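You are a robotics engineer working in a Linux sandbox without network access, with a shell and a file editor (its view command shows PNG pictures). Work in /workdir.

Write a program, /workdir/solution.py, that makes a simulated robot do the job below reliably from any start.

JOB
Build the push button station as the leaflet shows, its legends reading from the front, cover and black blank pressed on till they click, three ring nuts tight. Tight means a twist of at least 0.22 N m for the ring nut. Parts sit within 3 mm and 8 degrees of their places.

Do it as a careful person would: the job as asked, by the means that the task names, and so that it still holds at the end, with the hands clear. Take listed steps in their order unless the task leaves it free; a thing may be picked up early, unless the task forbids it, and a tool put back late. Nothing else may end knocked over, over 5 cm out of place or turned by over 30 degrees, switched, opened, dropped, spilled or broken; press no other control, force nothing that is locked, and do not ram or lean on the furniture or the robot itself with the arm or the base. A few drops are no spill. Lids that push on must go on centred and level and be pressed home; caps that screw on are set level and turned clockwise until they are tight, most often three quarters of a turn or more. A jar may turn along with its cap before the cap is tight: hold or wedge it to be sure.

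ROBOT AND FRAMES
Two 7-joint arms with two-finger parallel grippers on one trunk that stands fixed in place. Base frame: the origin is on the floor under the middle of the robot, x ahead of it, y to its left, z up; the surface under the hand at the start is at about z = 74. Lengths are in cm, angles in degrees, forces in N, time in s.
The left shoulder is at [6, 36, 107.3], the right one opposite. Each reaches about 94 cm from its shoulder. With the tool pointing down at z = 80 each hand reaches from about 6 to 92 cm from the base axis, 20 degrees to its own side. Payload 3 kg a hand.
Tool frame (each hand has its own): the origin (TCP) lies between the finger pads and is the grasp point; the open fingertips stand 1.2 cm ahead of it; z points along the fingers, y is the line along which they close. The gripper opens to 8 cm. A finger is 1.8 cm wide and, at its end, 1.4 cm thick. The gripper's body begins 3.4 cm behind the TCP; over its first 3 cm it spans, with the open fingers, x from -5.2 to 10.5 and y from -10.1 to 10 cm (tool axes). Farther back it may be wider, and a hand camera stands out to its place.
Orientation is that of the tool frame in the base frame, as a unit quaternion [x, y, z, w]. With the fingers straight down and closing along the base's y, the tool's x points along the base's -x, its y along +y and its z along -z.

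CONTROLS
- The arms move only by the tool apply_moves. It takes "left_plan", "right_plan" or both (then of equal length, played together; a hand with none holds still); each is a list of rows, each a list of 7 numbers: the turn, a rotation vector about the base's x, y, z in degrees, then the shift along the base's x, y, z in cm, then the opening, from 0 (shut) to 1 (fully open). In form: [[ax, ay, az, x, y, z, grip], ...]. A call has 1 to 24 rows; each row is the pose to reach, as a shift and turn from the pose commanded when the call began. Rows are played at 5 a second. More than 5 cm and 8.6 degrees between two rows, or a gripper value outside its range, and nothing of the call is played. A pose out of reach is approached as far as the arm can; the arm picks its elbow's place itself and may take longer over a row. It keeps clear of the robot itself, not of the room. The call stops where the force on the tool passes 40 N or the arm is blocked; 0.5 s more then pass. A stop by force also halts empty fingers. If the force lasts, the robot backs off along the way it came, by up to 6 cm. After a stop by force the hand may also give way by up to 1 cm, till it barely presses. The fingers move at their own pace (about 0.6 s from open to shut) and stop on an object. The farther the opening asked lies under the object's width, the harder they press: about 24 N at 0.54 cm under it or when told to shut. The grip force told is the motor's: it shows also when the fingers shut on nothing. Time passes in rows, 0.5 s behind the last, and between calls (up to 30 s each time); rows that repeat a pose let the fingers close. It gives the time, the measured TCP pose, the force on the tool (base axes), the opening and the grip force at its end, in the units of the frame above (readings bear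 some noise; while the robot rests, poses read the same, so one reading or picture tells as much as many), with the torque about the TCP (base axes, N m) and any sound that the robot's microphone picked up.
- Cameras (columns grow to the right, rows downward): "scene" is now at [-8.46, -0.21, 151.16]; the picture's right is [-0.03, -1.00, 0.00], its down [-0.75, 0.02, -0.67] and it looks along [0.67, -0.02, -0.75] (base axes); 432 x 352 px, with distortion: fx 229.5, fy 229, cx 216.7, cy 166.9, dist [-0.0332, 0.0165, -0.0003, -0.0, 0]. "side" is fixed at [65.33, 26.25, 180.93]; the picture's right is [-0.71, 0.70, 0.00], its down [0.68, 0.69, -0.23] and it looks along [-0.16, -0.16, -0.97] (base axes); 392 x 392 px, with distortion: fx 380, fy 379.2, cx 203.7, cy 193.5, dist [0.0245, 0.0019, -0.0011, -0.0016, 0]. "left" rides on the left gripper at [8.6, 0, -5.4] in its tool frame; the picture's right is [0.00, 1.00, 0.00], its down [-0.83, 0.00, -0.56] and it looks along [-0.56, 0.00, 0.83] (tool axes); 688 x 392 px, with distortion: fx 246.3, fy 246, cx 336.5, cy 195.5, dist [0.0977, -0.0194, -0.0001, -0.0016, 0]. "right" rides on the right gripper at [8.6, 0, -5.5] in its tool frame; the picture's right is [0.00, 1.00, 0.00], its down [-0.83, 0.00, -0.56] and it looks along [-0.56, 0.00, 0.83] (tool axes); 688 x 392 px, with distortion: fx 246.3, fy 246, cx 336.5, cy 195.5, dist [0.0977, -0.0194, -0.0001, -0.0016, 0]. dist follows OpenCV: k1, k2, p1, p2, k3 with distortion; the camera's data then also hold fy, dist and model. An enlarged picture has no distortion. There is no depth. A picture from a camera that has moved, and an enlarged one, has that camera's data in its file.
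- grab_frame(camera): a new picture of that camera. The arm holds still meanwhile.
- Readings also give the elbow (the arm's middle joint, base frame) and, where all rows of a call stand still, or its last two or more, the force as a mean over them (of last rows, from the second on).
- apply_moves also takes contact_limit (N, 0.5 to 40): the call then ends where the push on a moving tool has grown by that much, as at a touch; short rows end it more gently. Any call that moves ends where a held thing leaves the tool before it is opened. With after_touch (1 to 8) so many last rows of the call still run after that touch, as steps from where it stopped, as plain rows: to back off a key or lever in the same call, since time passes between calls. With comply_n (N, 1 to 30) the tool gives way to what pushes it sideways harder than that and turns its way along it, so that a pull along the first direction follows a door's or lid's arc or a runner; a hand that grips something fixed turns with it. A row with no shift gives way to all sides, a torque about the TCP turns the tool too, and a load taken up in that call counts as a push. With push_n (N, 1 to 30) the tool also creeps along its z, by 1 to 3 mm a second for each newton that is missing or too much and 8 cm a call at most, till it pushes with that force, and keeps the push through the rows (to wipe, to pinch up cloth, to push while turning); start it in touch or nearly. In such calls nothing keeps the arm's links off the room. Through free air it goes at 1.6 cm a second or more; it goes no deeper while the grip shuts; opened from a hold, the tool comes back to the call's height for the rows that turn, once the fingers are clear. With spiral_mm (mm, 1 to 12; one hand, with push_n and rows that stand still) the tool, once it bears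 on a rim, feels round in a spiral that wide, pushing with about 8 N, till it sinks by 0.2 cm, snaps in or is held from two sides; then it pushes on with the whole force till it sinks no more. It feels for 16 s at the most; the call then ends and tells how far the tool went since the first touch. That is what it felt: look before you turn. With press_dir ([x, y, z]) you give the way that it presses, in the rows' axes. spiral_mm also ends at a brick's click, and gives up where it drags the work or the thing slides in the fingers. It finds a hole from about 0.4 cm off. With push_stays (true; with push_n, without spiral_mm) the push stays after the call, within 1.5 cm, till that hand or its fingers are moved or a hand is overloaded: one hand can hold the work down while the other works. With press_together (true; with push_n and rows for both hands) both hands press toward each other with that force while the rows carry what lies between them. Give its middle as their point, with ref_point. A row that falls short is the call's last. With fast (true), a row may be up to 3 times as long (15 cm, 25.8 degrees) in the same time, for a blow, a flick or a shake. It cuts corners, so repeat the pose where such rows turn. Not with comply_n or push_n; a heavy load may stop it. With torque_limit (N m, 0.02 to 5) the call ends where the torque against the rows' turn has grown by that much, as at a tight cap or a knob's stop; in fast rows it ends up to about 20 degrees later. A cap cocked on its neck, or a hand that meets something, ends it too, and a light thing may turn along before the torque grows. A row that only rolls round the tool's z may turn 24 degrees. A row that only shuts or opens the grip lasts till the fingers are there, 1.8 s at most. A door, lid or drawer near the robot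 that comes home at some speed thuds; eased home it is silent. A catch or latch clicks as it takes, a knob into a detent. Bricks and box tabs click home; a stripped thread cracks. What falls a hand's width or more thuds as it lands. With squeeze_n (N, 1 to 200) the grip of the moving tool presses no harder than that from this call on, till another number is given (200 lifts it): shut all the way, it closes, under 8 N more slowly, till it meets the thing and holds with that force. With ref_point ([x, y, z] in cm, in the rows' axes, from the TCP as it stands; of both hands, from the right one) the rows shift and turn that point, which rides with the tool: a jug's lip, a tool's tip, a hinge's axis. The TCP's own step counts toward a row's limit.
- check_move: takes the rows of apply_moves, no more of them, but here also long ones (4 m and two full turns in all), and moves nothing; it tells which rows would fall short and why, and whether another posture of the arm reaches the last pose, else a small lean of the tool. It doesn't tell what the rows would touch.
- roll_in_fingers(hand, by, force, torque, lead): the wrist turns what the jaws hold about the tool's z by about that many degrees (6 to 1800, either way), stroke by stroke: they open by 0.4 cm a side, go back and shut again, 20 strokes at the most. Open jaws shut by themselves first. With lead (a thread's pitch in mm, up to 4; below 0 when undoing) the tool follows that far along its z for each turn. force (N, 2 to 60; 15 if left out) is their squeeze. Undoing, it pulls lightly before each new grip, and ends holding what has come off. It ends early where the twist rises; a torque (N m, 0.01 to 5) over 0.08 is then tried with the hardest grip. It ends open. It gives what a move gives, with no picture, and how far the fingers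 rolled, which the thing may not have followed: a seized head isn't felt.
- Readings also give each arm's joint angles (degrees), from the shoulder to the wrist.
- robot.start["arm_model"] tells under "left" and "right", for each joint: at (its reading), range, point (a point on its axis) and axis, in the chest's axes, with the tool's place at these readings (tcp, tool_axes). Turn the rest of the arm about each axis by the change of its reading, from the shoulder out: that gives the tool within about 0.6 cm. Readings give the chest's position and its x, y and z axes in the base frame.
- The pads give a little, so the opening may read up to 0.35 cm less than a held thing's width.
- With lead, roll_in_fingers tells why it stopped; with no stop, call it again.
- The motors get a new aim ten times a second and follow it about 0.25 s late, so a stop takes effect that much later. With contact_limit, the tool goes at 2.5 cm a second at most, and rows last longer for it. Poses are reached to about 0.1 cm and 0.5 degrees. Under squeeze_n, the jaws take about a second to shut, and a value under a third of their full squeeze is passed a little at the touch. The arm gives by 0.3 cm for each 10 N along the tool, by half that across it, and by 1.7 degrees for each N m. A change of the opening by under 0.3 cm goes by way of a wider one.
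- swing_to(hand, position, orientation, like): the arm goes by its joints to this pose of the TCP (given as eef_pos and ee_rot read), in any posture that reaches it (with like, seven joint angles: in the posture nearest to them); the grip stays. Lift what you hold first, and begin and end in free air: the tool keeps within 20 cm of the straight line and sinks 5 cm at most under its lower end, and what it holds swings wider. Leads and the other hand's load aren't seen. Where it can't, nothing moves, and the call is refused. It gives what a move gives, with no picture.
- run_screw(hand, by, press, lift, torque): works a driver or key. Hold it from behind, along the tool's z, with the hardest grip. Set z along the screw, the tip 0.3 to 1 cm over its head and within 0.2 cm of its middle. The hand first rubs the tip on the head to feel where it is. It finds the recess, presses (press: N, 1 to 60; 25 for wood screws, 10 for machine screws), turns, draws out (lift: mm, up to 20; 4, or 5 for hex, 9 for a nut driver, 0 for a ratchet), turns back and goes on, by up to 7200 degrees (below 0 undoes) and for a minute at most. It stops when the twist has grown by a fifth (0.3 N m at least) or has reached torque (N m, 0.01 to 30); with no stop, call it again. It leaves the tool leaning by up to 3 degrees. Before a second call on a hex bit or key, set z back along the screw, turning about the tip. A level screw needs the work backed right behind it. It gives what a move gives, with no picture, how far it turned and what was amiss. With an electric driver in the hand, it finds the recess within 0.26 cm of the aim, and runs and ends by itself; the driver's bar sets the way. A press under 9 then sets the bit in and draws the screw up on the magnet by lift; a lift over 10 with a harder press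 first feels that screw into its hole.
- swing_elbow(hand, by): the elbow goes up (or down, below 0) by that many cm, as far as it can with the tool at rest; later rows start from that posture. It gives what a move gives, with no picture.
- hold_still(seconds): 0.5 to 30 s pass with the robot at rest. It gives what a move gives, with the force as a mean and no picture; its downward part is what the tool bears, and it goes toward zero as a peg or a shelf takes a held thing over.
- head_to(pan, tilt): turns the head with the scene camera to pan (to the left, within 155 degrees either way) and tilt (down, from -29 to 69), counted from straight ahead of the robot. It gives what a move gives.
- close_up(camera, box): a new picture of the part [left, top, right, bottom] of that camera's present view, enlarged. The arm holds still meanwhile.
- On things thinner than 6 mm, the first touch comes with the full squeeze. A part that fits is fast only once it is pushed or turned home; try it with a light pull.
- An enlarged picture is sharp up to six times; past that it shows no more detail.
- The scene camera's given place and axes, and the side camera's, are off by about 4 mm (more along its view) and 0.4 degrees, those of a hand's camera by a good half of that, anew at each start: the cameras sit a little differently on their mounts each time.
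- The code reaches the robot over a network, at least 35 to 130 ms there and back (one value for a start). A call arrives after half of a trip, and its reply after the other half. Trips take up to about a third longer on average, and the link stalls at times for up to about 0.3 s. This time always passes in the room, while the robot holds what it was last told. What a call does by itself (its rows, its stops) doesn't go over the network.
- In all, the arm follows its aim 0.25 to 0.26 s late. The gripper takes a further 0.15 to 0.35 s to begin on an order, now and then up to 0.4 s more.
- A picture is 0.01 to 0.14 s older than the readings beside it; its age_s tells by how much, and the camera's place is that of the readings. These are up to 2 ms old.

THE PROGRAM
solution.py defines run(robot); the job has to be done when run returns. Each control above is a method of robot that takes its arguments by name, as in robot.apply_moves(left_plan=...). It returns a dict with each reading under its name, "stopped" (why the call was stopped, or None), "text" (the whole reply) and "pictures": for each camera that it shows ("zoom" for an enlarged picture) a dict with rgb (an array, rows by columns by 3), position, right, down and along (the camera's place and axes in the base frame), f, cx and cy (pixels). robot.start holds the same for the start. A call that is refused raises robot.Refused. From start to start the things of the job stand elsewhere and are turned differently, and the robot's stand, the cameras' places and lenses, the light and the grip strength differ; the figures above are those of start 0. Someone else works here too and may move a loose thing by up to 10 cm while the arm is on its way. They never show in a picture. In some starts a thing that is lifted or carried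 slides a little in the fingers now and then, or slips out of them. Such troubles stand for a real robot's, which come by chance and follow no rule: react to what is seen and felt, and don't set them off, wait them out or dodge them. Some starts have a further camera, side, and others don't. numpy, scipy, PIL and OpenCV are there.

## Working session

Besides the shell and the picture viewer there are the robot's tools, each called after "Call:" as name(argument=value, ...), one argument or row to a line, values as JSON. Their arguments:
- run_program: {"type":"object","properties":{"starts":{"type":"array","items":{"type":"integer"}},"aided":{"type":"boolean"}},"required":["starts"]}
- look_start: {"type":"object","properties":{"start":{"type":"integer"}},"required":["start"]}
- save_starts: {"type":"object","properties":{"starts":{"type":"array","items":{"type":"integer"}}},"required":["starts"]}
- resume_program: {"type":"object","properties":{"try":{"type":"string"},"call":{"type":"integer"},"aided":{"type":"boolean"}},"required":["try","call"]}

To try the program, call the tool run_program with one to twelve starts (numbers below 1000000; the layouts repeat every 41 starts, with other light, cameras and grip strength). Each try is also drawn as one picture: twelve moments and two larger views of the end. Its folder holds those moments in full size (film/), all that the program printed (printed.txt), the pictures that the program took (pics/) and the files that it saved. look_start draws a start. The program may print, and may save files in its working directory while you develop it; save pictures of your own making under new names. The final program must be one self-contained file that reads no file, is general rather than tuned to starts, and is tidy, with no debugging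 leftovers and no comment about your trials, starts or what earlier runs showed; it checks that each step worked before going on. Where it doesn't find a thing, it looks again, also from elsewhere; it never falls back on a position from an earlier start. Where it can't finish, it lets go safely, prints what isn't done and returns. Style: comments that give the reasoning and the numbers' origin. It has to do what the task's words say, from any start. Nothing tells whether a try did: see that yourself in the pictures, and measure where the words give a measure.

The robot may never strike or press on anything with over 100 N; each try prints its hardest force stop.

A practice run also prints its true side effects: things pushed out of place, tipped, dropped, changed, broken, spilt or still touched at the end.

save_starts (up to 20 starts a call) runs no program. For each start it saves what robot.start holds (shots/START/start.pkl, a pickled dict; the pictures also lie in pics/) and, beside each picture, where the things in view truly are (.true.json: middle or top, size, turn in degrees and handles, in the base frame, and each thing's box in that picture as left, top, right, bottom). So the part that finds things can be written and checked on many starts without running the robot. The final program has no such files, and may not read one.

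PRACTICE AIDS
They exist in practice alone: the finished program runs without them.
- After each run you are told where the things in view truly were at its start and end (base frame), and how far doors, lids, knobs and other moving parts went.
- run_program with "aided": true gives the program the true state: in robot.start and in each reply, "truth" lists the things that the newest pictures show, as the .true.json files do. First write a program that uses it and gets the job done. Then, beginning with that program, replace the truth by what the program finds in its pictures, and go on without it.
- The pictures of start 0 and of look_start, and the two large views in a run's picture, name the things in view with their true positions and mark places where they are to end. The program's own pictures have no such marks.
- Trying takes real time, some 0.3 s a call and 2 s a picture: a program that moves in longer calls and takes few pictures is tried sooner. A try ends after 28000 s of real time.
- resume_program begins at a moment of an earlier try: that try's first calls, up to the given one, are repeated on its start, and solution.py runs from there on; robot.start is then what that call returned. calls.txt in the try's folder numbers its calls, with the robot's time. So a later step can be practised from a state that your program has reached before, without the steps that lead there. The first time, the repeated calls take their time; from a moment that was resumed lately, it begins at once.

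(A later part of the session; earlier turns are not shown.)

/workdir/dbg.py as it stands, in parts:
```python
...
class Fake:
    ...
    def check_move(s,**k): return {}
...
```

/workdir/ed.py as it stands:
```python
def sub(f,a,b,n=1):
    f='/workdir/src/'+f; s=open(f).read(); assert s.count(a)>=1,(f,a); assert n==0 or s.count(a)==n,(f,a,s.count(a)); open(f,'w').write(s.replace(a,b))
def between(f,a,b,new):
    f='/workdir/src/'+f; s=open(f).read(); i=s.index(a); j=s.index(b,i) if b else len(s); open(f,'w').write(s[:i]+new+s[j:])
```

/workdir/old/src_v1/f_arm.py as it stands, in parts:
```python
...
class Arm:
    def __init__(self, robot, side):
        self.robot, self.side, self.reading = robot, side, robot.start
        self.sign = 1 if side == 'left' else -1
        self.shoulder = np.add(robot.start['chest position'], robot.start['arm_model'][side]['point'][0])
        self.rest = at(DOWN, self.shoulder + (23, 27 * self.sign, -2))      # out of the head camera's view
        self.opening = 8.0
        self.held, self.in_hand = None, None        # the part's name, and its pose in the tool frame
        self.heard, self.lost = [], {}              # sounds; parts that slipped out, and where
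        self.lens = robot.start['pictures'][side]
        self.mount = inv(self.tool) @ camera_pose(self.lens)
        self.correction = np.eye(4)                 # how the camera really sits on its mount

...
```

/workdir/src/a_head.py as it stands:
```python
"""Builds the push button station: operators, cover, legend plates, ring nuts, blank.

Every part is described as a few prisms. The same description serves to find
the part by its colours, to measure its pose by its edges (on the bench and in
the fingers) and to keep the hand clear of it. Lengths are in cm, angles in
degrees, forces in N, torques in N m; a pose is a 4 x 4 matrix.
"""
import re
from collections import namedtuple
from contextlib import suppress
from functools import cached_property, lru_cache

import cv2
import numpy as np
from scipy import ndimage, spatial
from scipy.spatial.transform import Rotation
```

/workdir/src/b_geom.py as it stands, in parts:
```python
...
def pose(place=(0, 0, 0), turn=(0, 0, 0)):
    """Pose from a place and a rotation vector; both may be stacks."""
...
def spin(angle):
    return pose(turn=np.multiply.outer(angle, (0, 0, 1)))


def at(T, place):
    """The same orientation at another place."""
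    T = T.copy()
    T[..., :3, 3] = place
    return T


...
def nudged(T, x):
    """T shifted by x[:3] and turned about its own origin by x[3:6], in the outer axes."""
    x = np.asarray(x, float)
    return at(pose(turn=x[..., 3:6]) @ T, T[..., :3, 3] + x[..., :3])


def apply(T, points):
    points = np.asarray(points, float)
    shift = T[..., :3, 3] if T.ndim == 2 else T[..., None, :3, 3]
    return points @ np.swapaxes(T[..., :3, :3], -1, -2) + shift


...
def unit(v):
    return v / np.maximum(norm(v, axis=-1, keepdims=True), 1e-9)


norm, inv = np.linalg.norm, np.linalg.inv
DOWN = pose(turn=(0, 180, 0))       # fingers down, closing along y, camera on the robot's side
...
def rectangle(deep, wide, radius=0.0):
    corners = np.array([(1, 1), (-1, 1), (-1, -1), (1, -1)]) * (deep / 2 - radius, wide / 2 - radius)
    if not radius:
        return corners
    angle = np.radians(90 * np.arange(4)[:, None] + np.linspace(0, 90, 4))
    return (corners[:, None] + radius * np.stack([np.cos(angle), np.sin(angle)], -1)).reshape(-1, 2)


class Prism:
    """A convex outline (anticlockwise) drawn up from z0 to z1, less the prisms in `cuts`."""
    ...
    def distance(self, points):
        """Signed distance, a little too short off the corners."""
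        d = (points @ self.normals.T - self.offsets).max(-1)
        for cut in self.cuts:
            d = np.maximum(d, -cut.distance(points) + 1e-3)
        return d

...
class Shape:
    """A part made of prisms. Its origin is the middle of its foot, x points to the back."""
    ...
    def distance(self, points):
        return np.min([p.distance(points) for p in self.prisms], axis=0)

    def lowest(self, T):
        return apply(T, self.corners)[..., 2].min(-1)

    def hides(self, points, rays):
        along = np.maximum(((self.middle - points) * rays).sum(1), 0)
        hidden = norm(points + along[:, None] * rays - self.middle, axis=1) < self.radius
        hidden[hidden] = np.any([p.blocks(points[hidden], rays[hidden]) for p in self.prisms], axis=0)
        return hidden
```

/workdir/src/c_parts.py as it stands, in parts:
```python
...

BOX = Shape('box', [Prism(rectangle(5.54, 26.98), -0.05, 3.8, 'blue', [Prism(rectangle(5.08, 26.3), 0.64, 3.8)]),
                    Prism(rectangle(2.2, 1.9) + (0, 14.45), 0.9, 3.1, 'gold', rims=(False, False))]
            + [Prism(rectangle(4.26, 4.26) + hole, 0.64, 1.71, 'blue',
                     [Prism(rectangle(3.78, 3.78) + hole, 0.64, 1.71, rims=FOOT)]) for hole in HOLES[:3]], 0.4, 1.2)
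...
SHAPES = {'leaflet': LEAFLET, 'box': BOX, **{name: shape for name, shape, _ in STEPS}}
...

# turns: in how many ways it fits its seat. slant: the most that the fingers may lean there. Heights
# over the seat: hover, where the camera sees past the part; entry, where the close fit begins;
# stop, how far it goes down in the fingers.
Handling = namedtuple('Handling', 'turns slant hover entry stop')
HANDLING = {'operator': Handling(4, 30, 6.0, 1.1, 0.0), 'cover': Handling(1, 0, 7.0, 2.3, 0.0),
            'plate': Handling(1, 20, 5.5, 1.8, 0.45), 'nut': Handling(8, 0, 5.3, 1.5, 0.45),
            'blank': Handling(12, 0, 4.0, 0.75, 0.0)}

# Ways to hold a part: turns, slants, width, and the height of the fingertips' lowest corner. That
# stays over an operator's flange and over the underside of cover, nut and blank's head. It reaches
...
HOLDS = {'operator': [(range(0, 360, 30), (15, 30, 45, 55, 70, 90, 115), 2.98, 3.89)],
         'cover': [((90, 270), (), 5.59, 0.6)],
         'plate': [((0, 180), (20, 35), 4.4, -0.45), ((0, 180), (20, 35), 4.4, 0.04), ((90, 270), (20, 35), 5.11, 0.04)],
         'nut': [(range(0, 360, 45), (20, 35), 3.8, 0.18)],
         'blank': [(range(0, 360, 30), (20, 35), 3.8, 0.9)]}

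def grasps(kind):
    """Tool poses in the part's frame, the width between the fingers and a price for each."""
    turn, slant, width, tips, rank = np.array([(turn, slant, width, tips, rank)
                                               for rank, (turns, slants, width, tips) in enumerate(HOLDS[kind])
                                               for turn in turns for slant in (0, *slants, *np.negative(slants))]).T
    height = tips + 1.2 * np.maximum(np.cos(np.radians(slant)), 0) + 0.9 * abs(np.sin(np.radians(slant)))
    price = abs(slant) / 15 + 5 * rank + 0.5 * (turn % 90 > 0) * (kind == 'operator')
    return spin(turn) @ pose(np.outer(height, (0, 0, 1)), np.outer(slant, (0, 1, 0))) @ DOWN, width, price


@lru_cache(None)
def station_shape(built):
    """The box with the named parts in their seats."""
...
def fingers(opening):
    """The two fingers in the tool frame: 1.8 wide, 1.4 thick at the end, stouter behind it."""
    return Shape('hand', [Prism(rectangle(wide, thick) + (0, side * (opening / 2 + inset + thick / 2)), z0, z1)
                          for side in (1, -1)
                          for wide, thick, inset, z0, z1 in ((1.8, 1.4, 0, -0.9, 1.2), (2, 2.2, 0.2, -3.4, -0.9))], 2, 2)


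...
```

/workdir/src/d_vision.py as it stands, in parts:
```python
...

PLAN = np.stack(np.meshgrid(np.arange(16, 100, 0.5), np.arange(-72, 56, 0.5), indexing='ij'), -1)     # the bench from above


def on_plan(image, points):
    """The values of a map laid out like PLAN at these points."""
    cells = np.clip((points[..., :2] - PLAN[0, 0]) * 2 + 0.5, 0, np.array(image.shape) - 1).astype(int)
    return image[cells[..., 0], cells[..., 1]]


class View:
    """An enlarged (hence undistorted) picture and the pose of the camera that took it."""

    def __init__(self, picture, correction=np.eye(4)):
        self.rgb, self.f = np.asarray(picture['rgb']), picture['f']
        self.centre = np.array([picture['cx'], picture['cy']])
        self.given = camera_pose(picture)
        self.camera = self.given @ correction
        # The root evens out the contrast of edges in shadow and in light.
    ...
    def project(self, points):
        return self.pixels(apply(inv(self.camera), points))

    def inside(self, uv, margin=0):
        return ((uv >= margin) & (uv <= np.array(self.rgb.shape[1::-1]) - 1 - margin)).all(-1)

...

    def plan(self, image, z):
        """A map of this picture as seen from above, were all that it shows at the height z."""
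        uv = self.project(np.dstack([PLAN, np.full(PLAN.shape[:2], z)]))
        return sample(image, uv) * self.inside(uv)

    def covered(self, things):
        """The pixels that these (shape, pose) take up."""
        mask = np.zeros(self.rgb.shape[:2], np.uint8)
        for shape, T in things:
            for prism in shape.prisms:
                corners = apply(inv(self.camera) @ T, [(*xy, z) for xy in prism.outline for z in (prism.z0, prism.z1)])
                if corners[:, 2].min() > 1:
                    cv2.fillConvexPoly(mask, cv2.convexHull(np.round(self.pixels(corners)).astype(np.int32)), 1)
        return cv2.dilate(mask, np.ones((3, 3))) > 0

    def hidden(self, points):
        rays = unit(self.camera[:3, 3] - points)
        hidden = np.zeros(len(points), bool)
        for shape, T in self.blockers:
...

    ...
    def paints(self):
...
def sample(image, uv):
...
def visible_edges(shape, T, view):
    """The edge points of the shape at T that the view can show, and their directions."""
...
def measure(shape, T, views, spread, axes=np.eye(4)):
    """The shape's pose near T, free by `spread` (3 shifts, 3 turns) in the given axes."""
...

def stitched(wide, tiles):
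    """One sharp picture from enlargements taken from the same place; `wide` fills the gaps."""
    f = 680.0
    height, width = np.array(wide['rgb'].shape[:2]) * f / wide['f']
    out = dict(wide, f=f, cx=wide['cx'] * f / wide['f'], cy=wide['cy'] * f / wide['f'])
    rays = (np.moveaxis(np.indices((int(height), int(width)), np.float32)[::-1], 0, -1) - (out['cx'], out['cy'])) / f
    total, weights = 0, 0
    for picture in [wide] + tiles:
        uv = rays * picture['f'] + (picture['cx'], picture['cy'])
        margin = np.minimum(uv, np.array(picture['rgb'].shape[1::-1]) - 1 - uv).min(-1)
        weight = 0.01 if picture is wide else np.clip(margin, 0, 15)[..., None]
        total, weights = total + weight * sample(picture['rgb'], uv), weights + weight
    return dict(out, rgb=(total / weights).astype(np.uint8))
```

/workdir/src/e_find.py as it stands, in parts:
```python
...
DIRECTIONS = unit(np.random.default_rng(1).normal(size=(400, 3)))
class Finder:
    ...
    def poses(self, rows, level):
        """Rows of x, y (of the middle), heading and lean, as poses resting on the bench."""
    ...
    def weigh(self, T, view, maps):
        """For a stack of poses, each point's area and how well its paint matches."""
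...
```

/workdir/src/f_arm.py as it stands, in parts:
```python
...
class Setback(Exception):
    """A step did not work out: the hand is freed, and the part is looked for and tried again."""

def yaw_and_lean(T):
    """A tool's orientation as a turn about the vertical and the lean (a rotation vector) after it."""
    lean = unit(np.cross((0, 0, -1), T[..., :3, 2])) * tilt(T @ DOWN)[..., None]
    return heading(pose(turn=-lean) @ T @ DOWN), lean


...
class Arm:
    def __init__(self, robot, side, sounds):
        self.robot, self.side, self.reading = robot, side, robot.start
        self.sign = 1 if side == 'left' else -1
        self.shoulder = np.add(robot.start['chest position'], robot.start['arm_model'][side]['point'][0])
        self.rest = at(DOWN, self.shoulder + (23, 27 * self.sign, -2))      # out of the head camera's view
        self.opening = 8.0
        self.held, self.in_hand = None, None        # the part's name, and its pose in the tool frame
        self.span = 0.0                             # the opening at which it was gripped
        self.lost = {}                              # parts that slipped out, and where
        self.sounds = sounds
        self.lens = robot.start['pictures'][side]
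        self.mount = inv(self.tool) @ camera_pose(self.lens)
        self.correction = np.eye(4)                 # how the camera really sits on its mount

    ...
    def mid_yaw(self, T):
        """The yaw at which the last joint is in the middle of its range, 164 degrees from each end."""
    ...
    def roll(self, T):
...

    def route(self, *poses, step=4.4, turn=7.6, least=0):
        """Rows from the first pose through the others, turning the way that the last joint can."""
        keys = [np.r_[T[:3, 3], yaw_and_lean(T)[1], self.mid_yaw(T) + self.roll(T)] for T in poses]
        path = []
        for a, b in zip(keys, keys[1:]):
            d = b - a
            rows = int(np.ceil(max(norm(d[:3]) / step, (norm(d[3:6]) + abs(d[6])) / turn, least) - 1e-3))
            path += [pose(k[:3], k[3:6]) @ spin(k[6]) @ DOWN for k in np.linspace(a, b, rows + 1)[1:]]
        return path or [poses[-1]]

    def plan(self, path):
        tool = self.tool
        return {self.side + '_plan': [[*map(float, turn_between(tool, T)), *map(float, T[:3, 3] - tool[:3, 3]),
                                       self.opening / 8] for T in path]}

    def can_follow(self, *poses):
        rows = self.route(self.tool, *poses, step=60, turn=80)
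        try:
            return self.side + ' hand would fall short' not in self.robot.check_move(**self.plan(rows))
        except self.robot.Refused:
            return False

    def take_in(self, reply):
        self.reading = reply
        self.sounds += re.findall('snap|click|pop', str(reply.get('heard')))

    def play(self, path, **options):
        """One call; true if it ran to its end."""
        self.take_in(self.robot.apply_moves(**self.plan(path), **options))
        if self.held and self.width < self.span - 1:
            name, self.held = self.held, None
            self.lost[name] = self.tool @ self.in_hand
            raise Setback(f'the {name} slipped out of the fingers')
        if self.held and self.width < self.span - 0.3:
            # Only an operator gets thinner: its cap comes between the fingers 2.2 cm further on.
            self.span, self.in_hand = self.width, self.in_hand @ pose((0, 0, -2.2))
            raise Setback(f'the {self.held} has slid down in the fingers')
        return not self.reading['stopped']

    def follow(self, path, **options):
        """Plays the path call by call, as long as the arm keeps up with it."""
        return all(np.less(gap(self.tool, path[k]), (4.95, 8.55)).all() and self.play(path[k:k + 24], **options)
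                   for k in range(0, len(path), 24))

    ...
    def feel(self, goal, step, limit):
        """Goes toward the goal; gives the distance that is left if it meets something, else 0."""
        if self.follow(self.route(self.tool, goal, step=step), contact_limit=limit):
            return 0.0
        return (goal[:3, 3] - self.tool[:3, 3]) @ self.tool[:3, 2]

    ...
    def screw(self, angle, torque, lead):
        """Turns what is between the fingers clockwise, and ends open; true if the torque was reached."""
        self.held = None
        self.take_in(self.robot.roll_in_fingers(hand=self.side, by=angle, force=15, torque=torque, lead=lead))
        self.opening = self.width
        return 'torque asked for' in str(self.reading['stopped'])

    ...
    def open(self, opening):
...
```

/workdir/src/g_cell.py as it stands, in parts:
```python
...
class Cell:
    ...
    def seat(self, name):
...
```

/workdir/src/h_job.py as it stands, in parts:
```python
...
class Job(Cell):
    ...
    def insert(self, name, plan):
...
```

View /workdir/tmp/m.png

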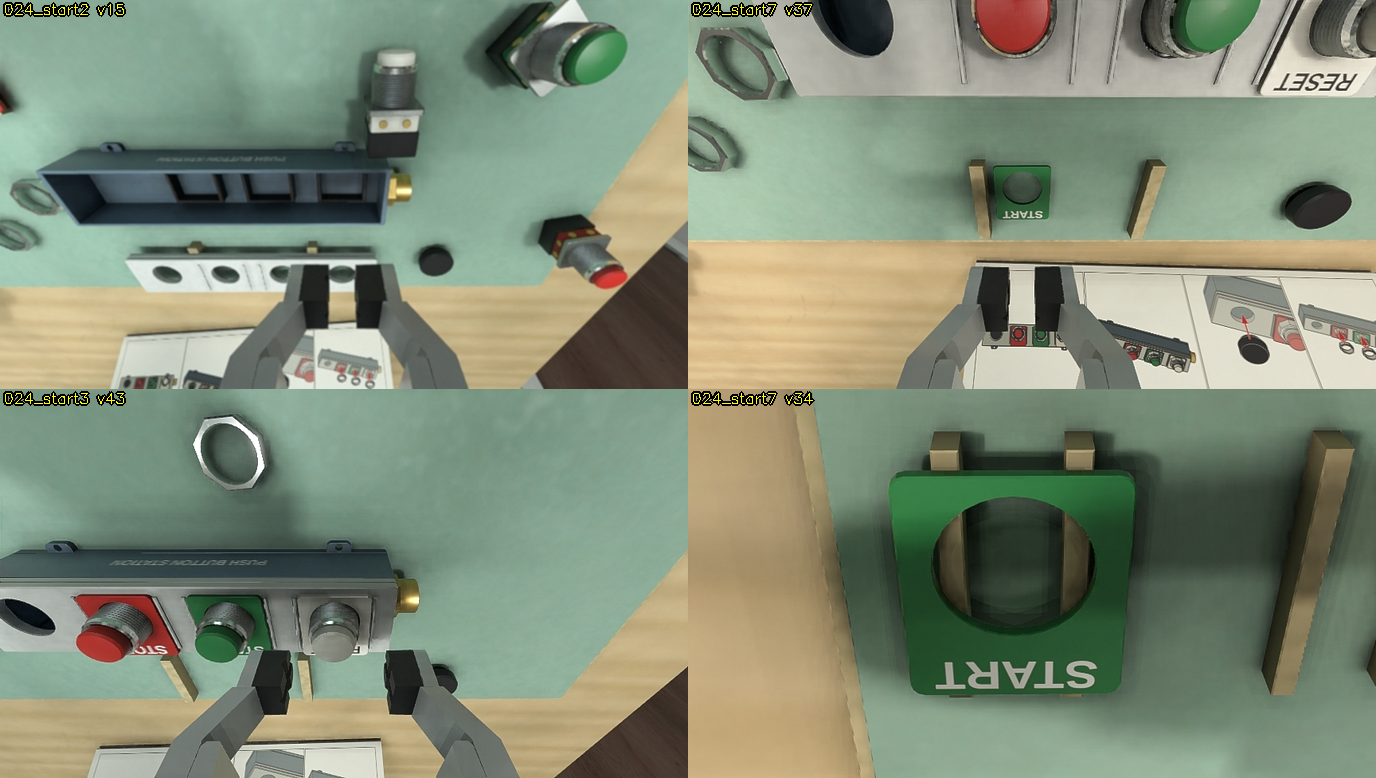

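```bash
cd /workdir; cp -r src old/src_v2; cat > tmp/ed1.py <<'E'
from ed import *
# ---- geometry
sub('b_geom.py',"        return apply(T, self.corners)[..., 2].min(-1)\n","""        return (T[..., 2, :3] @ self.corners.T).min(-1) + T[..., 2, 3]

    @cached_property
    def fine_skin(self):
        skin = np.concatenate([p.skin(0.25) for p in self.prisms])
        return skin[self.distance(skin[:, :3]) > -0.01]

    @cached_property
    def over(self):
        \"\"\"Turns the shape upside down where it is.\"\"\"
        return pose(self.middle, (180, 0, 0)) @ pose(-self.middle)
""")
sub('a_head.py',"import re\n","")
sub('c_parts.py',"""            + [Prism(rectangle(4.26, 4.26) + hole""","""            + [Prism(rectangle(7.2, 1.8) + (0, y), 0, 0.35, 'blue', rims=(False, False)) for y in (10, -10)]
            + [Prism(rectangle(4.26, 4.26) + hole""")
sub('c_parts.py',"BOX = Shape('box'","# The tub, its cable gland, its fixing lugs and a socket for each operator.\nBOX = Shape('box'")
between('c_parts.py',"# turns: in how many","# Ways to hold",'''# turns: in how many ways it fits its seat. slant: the most that the fingers may lean there. Heights
# over the seat: hover, where the camera sees past the part; entry, where the close fit begins;
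# stop, how far it goes down in the fingers. tilts: let go at these, it still falls onto its foot.
Handling = namedtuple('Handling', 'turns slant hover entry stop tilts')
HANDLING = {'operator': Handling(4, 30, 6.0, 1.1, 0.0, (10,)), 'cover': Handling(1, 0, 7.0, 2.3, 0.0, (20, 45)),
            'plate': Handling(1, 20, 5.5, 1.8, 0.45, (25, 50)), 'nut': Handling(8, 0, 5.3, 1.5, 0.45, (20, 45)),
            'blank': Handling(12, 0, 4.0, 0.75, 0.0, (15, 30))}

''')
between('c_parts.py',"def grasps(kind):","@lru_cache(None)\ndef station_shape",'''Holds = namedtuple('Holds', 'poses widths prices')      # tool poses in the part's frame


def grasps(shape):
    """The ways to hold a part that leave its pose in the fingers well defined."""
    turn, slant, width, tips, rank = np.array([(turn, slant, width, tips, rank)
                                               for rank, (turns, slants, width, tips) in enumerate(HOLDS[shape.kind])
                                               for turn in turns for slant in (0, *slants, *np.negative(slants))]).T
    height = tips + 1.2 * np.maximum(np.cos(np.radians(slant)), 0) + 0.9 * abs(np.sin(np.radians(slant)))
    price = abs(slant) / 15 + 5 * rank + 0.5 * (turn % 90 > 0) * (shape.kind == 'operator')
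    return Holds(spin(turn) @ pose(np.outer(height, (0, 0, 1)), np.outer(slant, (0, 1, 0))) @ DOWN, width, price)


@lru_cache(None)
def pinches(shape):
    """Holds from any side, off the middle and shallow: good enough to move a part that lies badly."""
    turns = sorted({turn for turns, *_ in HOLDS[shape.kind] for turn in turns})
    axes = np.r_[spin(turns), pose(turn=[(90, 0, 0), (-90, 0, 0)])]
    found = []
    for R in (axes[:, None] @ pose(turn=np.outer(range(0, 360, 15), (0, 1, 0)))).reshape(-1, 4, 4):
        local = (shape.fine_skin[:, :3] - shape.middle) @ R[:3, :3]
        facing = shape.fine_skin[:, 3:6] @ R[:3, 1]
        for x in np.linspace(-0.7, 0.7, 5) * abs(local[:, 0]).max():
            strip = abs(local[:, 0] - x) < 0.9
            (_, y, z), normal = local[strip].T, facing[strip]
            for tips in np.r_[z.max() + 0.45, np.arange(z.max() - 0.04, z.min() + 0.3, -0.45)]:
                pad = (z < tips - 0.05) & (z > tips - 2.1)
                if not pad.any() or np.ptp(y[z < tips]) > min(np.ptp(y[pad]) + 0.2, 6.5) or z.min() < tips - 4.4:
                    continue
                # Both pads have to meet a face that is square to them, and opposite each other.
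                faces = [pad & (side * y > (side * y[pad]).max() - 0.06) & (side * normal > 0.95) for side in (1, -1)]
                if all(face.any() for face in faces):
                    a, b = (local[strip][face][:, ::2].mean(0) for face in faces)
                    if norm(a - b) < 0.4:
                        tool = pose(shape.middle) @ R @ pose((x, (y[pad].max() + y[pad].min()) / 2, tips - 1.2))
                        bite = tips - z[faces[0]].min()
                        found.append((tool, np.ptp(y[pad]), 5 * norm(a) / shape.radius + 6 * max(0.7 - bite, 0)
                                      + 3 * abs(a[0] - x) + 3 * max(tips - z[faces[0]].max() - 1, 0)))
    return Holds(*map(np.array, zip(*found)))


''')
# ---- vision
sub('d_vision.py',"""    def covered(self, things):
        \"\"\"The pixels that these (shape, pose) take up.\"\"\"
        mask = np.zeros(self.rgb.shape[:2], np.uint8)
        for shape, T in things:
            for prism in shape.prisms:
                corners = apply(inv(self.camera) @ T, [(*xy, z) for xy in prism.outline for z in (prism.z0, prism.z1)])
                if corners[:, 2].min() > 1:
                    cv2.fillConvexPoly(mask, cv2.convexHull(np.round(self.pixels(corners)).astype(np.int32)), 1)
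        return cv2.dilate(mask, np.ones((3, 3))) > 0
""","""    def outlines(self, things):
        \"\"\"The paint and the pixels of each prism of these (shape, pose), from the lowest up.\"\"\"
        solids = [(prism.paint, apply(T, [(*xy, z) for xy in prism.outline for z in (prism.z0, prism.z1)]))
                  for shape, T in things for prism in shape.prisms]
        for paint, corners in sorted(solids, key=lambda solid: solid[1][:, 2].max()):
            local, mask = apply(inv(self.camera), corners), np.zeros(self.rgb.shape[:2], np.uint8)
            if local[:, 2].min() > 1:
                yield paint, cv2.fillConvexPoly(mask, cv2.convexHull(np.round(self.pixels(local)).astype(np.int32)), 1) > 0

    def covered(self, things):
        \"\"\"The pixels that these (shape, pose) take up.\"\"\"
        mask = np.zeros(self.rgb.shape[:2], np.uint8)
        for _, pixels in self.outlines(things):
            mask |= pixels
        return cv2.dilate(mask, np.ones((3, 3))) > 0
""")
sub('d_vision.py',"def stitched(wide, tiles):",'''def by_legend(shape, T, views):
    """A plate has the same edges either way up; turns T over if the print says so."""
    zone = apply(T, np.mgrid[1.3:2.3:0.04, -1.7:1.7:0.04, 0.14:0.2].reshape(3, -1).T)
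    votes = 0
    for view in views:
        uv, eye = view.project(zone), view.camera[:3, 3] - zone.mean(0)
        shown, facing = view.inside(uv) & ~view.hidden(zone), unit(eye) @ T[:3, 2]
        tone = view.tone.mean(-1)
        detail = sample(tone - cv2.GaussianBlur(tone, (0, 0), 0.2 * view.f / norm(eye)), uv[None])[0]
        if shown.mean() > 0.3:
            votes += shown.mean() * facing ** 3 * view.f / norm(eye) * np.clip(np.percentile(abs(detail[shown]), 70) - PRINT, -PRINT, PRINT)
    return T if votes >= 0 else T @ shape.over


def stitched(wide, tiles):''')
sub('d_vision.py',"def on_plan(image, points):","PRINT = 0.25        # contrast of lettering, in the root of the grey value\n\n\ndef on_plan(image, points):")
sub('d_vision.py',"# the bench from above\n\n\nPRINT","# the bench from above\nPRINT")
open('/workdir/src/e_find.py','a').write('''

class Hunter(Finder):
    """Finds a part in any attitude, also on or against other things, in views from several sides."""

    def __init__(self, shape):
        super().__init__(shape, rim=None)
        rng = np.random.default_rng(0)
        some = rng.permutation(len(self.points))[:90]
        self.points, self.paint, self.shown = self.points[some], self.paint[some], self.shown[:, some]
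        self.shown = self.shown / self.shown.sum(1).mean()
        self.edges = rng.permutation(shape.edges[~shape.edges[:, 6:].any(1)])[:90, :6]
        way, point = np.indices((len(DIRECTIONS), len(self.edges))).reshape(2, -1)
        self.clear = ~shape.hides(self.edges[point, :3], DIRECTIONS[way]).reshape(len(DIRECTIONS), -1)

    def maps(self, view, known=()):
        """The paint maps, halved where the bench or a known thing would look the same."""
        expected = view.paints['bare'].copy()
        for paint, pixels in view.outlines(known):
            if paint:
                expected[pixels] = view.paints[paint][pixels]
        maps = np.stack([view.paints[name] * (1 - expected / 2) for name in self.names])
        maps[:, view.covered(view.hand)] = 0.45
        return maps

    @staticmethod
    def lines(view, known, widths):
        """For each width (px) and six directions, how much nearer than usual a pixel is to an unexplained edge."""
        dx, dy = cv2.Sobel(view.tone, -1, 1, 0), cv2.Sobel(view.tone, -1, 0, 1)
        angle = np.arctan2(-2 * (dx * dy).sum(-1), (dy * dy - dx * dx).sum(-1))      # twice the edge's own
        edges = cv2.Canny((view.tone * 15.9).astype(np.uint8), 16, 30) > 0
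        rows = np.concatenate([apply(T, (rows := visible_edges(shape, T, view))[:, :3] + np.multiply.outer((-0.2, 0.2), rows[:, 3:]))
                               for shape, T in known], axis=1)
        ends = view.project(rows).swapaxes(0, 1)
        along = 2 * np.arctan2(*(ends[:, 1] - ends[:, 0]).T[::-1])
        distances = []
        for direction in np.arange(6) * np.pi / 3:
            explained = np.zeros(edges.shape, np.uint8)
            cv2.polylines(explained, np.round(ends[np.cos(along - direction) > 0.4]).astype(np.int32), False, 1, 3)
            found = edges & (np.cos(angle - direction) > 0.7) & (explained == 0)
            distances.append(cv2.distanceTransform((~found).astype(np.uint8), cv2.DIST_L2, 3))
        near = [[np.exp(-(np.minimum(d, 99) / width) ** 2 / 2) for d in distances] for width in widths]
        return np.array([[m - cv2.GaussianBlur(m, (0, 0), 3 * widths[0]) for m in maps] for maps in near])

    def merit(self, T, view, maps, lines):
        area, fit = self.weigh(T, view, maps)
        local = inv(view.camera) @ T
        points, ways = apply(local, self.edges[:, :3]), self.edges[:, 3:] @ local[:, :3, :3].swapaxes(1, 2)
        du, dv = np.moveaxis(ways[..., :2] - points[..., :2] * ways[..., 2:] / points[..., 2:], -1, 0)
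        u, v = np.moveaxis(np.clip(np.round(view.pixels(points)), 0, np.array(lines.shape[:0:-1]) - 1).astype(int), -1, 0)
        met = lines[np.round(np.arctan2(dv, du) * 6 / np.pi).astype(int) % 6, v, u]
        clear = self.clear[((inv(local)[:, :3, 3] - self.shape.middle) @ DIRECTIONS.T).argmax(1)]
        return (area * (2 * fit - 1)).sum(1) + 3 * (met * clear).sum(1) / clear.sum(1)

    def hunt(self, views, known, point, levels, starts):
        """(score, pose) within 14 cm of the point, best first. levels: a plan of the bench's height."""
        shape, rng = self.shape, np.random.default_rng(0)
        relief = levels.copy()
        for other, T in known:
            skin = apply(T, other.fine_skin[:, :3])
            np.maximum.at(relief, plan_cells(skin), skin[:, 2])
        relief = ndimage.minimum_filter(relief, 2)
        maps = [self.maps(view, known) for view in views]
        lines = [self.lines(view, known, np.array([0.25, 0.1]) * view.f / norm(view.camera[:3, 3] - point)) for view in views]

        def resting(count):
            """Dropped at random: flat, on a side or upside down, and tilted by little or much."""
            attitudes = spin(rng.uniform(0, 360, count)) @ pose(turn=np.outer(rng.choice((0, 0, 90, 180), count), (0, 1, 0)))
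            turns = rng.normal(size=(count, 3)) * rng.choice((1, 15, 35), (count, 1))
            T = pose(point + rng.uniform(-14, 14, (count, 3)), turns) @ attitudes @ spin(90 * rng.integers(4, size=count)) @ pose(-shape.middle)
            under = apply(T, self.edges[:, :3])
            T[:, 2, 3] += (on_plan(relief, under) - under[..., 2]).max(1)
            return T

        def best_of(T, sharp, cells, each):
            """The best few in each of the best cells of 1.5 cm, so that no one place takes all."""
            merit = sum(self.merit(T, view, m, edges[sharp]) for view, m, edges in zip(views, maps, lines))
            T = T[np.argsort(-merit)[:4000]]
            cell = np.round(apply(T, shape.middle[None])[:, 0] / 1.5) @ (1, 1e3, 1e6)
            return np.concatenate([T[cell == c][:each] for c in list(dict.fromkeys(cell))[:cells]])

        best = np.concatenate([best_of(resting(20000), 0, 150, 4) for _ in range(8)])
        for k, (cells, each) in enumerate(((80, 8), (40, 8), (24, 6), (16, 4), (10, 3), (7, 1))):
            wander = rng.normal(size=(12000, 6)) * np.repeat((0.5, 30 / shape.radius), 3) * 0.72 ** k
            others = nudged(best[rng.integers(len(best), size=len(wander))] @ pose(shape.middle), wander) @ pose(-shape.middle)
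            best = best_of(np.r_[best, others], int(k > 2), cells, each)
        found = []
        for T in (*starts, *best):
            T, quality = measure(shape, T, views, (0.25, 0.25, 0.25, *[15 / shape.radius] * 3))
            area, fit = np.concatenate([self.weigh(T[None], view, m) for view, m in zip(views, maps)], axis=1)
            found.append((quality * np.sqrt((area * fit).sum() / area.sum()), T))
        return sorted(found, key=lambda f: -f[0])


@lru_cache(None)
def hunter(shape):
    return Hunter(shape)
''')
between('d_vision.py',"def on_plan(image, points):","class View:",'''def plan_cells(points):
    cells = np.clip((points[..., :2] - PLAN[0, 0]) * 2 + 0.5, 0, np.array(PLAN.shape[:2]) - 1).astype(int)
    return cells[..., 0], cells[..., 1]


def on_plan(image, points):
    """The values of a map laid out like PLAN at these points."""
    return image[plan_cells(points)]


''')
# ---- arms
sub('f_arm.py',"def yaw_and_lean(T):",'''class Link:
    """The robot, and a count of the catches that are shut: one more at each snap, one less at each pop."""

    def __init__(self, robot):
        self.robot, self.start, self.Refused, self.catches = robot, robot.start, robot.Refused, 0

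    def __getattr__(self, name):
        def call(**arguments):
            reply = getattr(self.robot, name)(**arguments)
            heard = str(reply.get('heard'))
            self.catches += heard.count('snap') - heard.count('pop')
            return reply
        return call


def yaw_and_lean(T):''')
sub('f_arm.py',"def __init__(self, robot, side, sounds):","def __init__(self, robot, side):")
sub('f_arm.py',"        self.sounds = sounds\n","")
between('f_arm.py',"    def route(self","    def plan(self",'''    def route(self, *poses, step=4.4, turn=7.6, least=0):
        """Rows from the first pose through the others, in arcs round the shoulder and the way that the last joint can."""
        keys, path = [], []
        for T in poses:
            x, y, z = T[:3, 3] - self.shoulder
            keys.append(np.r_[np.arctan2(y, x), np.hypot(x, y), z, yaw_and_lean(T)[1], self.mid_yaw(T) + self.roll(T)])
        for a, b in zip(keys, keys[1:]):
            d = b - a
            length = norm(d[:3] * (max(a[1], b[1]), 1, 1))
            rows = int(np.ceil(max(length / step, (norm(d[3:6]) + abs(d[6])) / turn, least) - 1e-3))
            path += [pose(self.shoulder + (k[1] * np.cos(k[0]), k[1] * np.sin(k[0]), k[2]), k[3:6]) @ spin(k[6]) @ DOWN
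                     for k in np.linspace(a, b, rows + 1)[1:]]
        return path or [poses[-1]]

''')
between('f_arm.py',"    def can_follow(self","    def follow(self",'''    def can_follow(self, *poses):
        routes = (self.route(self.tool, *poses, step=step, turn=1.5 * step) for step in (15, 25, 60))
        try:
            reply = self.robot.check_move(**self.plan(next((rows for rows in routes if len(rows) <= 24), poses)))
        except self.robot.Refused:
            return False
        return self.side + ' hand would fall short' not in reply

    def play(self, path, **options):
        """One call; true if it ran to its end."""
        self.reading = self.robot.apply_moves(**self.plan(path), **options)
        if self.held and self.width < self.span / 2:
            name, self.held = self.held, None
            self.lost[name] = self.tool @ self.in_hand
            raise Setback(f'the {name} slipped out of the fingers')
        if self.held and self.width < self.span - 0.3:
            if abs(self.width - 2.3) < 0.2 and SHAPES[self.held].kind == 'operator':
                self.in_hand = self.in_hand @ pose((0, 0, -2.2))        # it hangs by its cap
            self.span = self.width
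            raise Setback(f'the {self.held} has slid in the fingers')
        return not self.reading['stopped']

''')
sub('f_arm.py',"        self.take_in(self.robot.roll_in_fingers(hand=self.side, by=angle, force=15, torque=torque, lead=lead))","        self.reading = self.robot.roll_in_fingers(hand=self.side, by=angle, force=15, torque=torque, lead=lead)")
sub('f_arm.py',"        return (goal[:3, 3] - self.tool[:3, 3]) @ self.tool[:3, 2]","        return (goal - self.tool)[:3, 3] @ unit((goal - start)[:3, 3])")
sub('f_arm.py',"        if self.follow(self.route(self.tool, goal, step=step), contact_limit=limit):","        start = self.tool\n        if self.follow(self.route(start, goal, step=step), contact_limit=limit):")
E
python3 -c "import sys; sys.path.insert(0,'/workdir'); exec(open('tmp/ed1.py').read())"; grep -n "check_move" -A3 runs/024_start2/calls.txt | head -3; python3 - <<'E'
import re
print(open('/workdir/runs/024_start2/log.txt').read().count('would fall short'))
E
```

```text
9:9 22.2 s check_move
10-10 27.1 s apply_moves
11-11 27.1 s close_up
130
```

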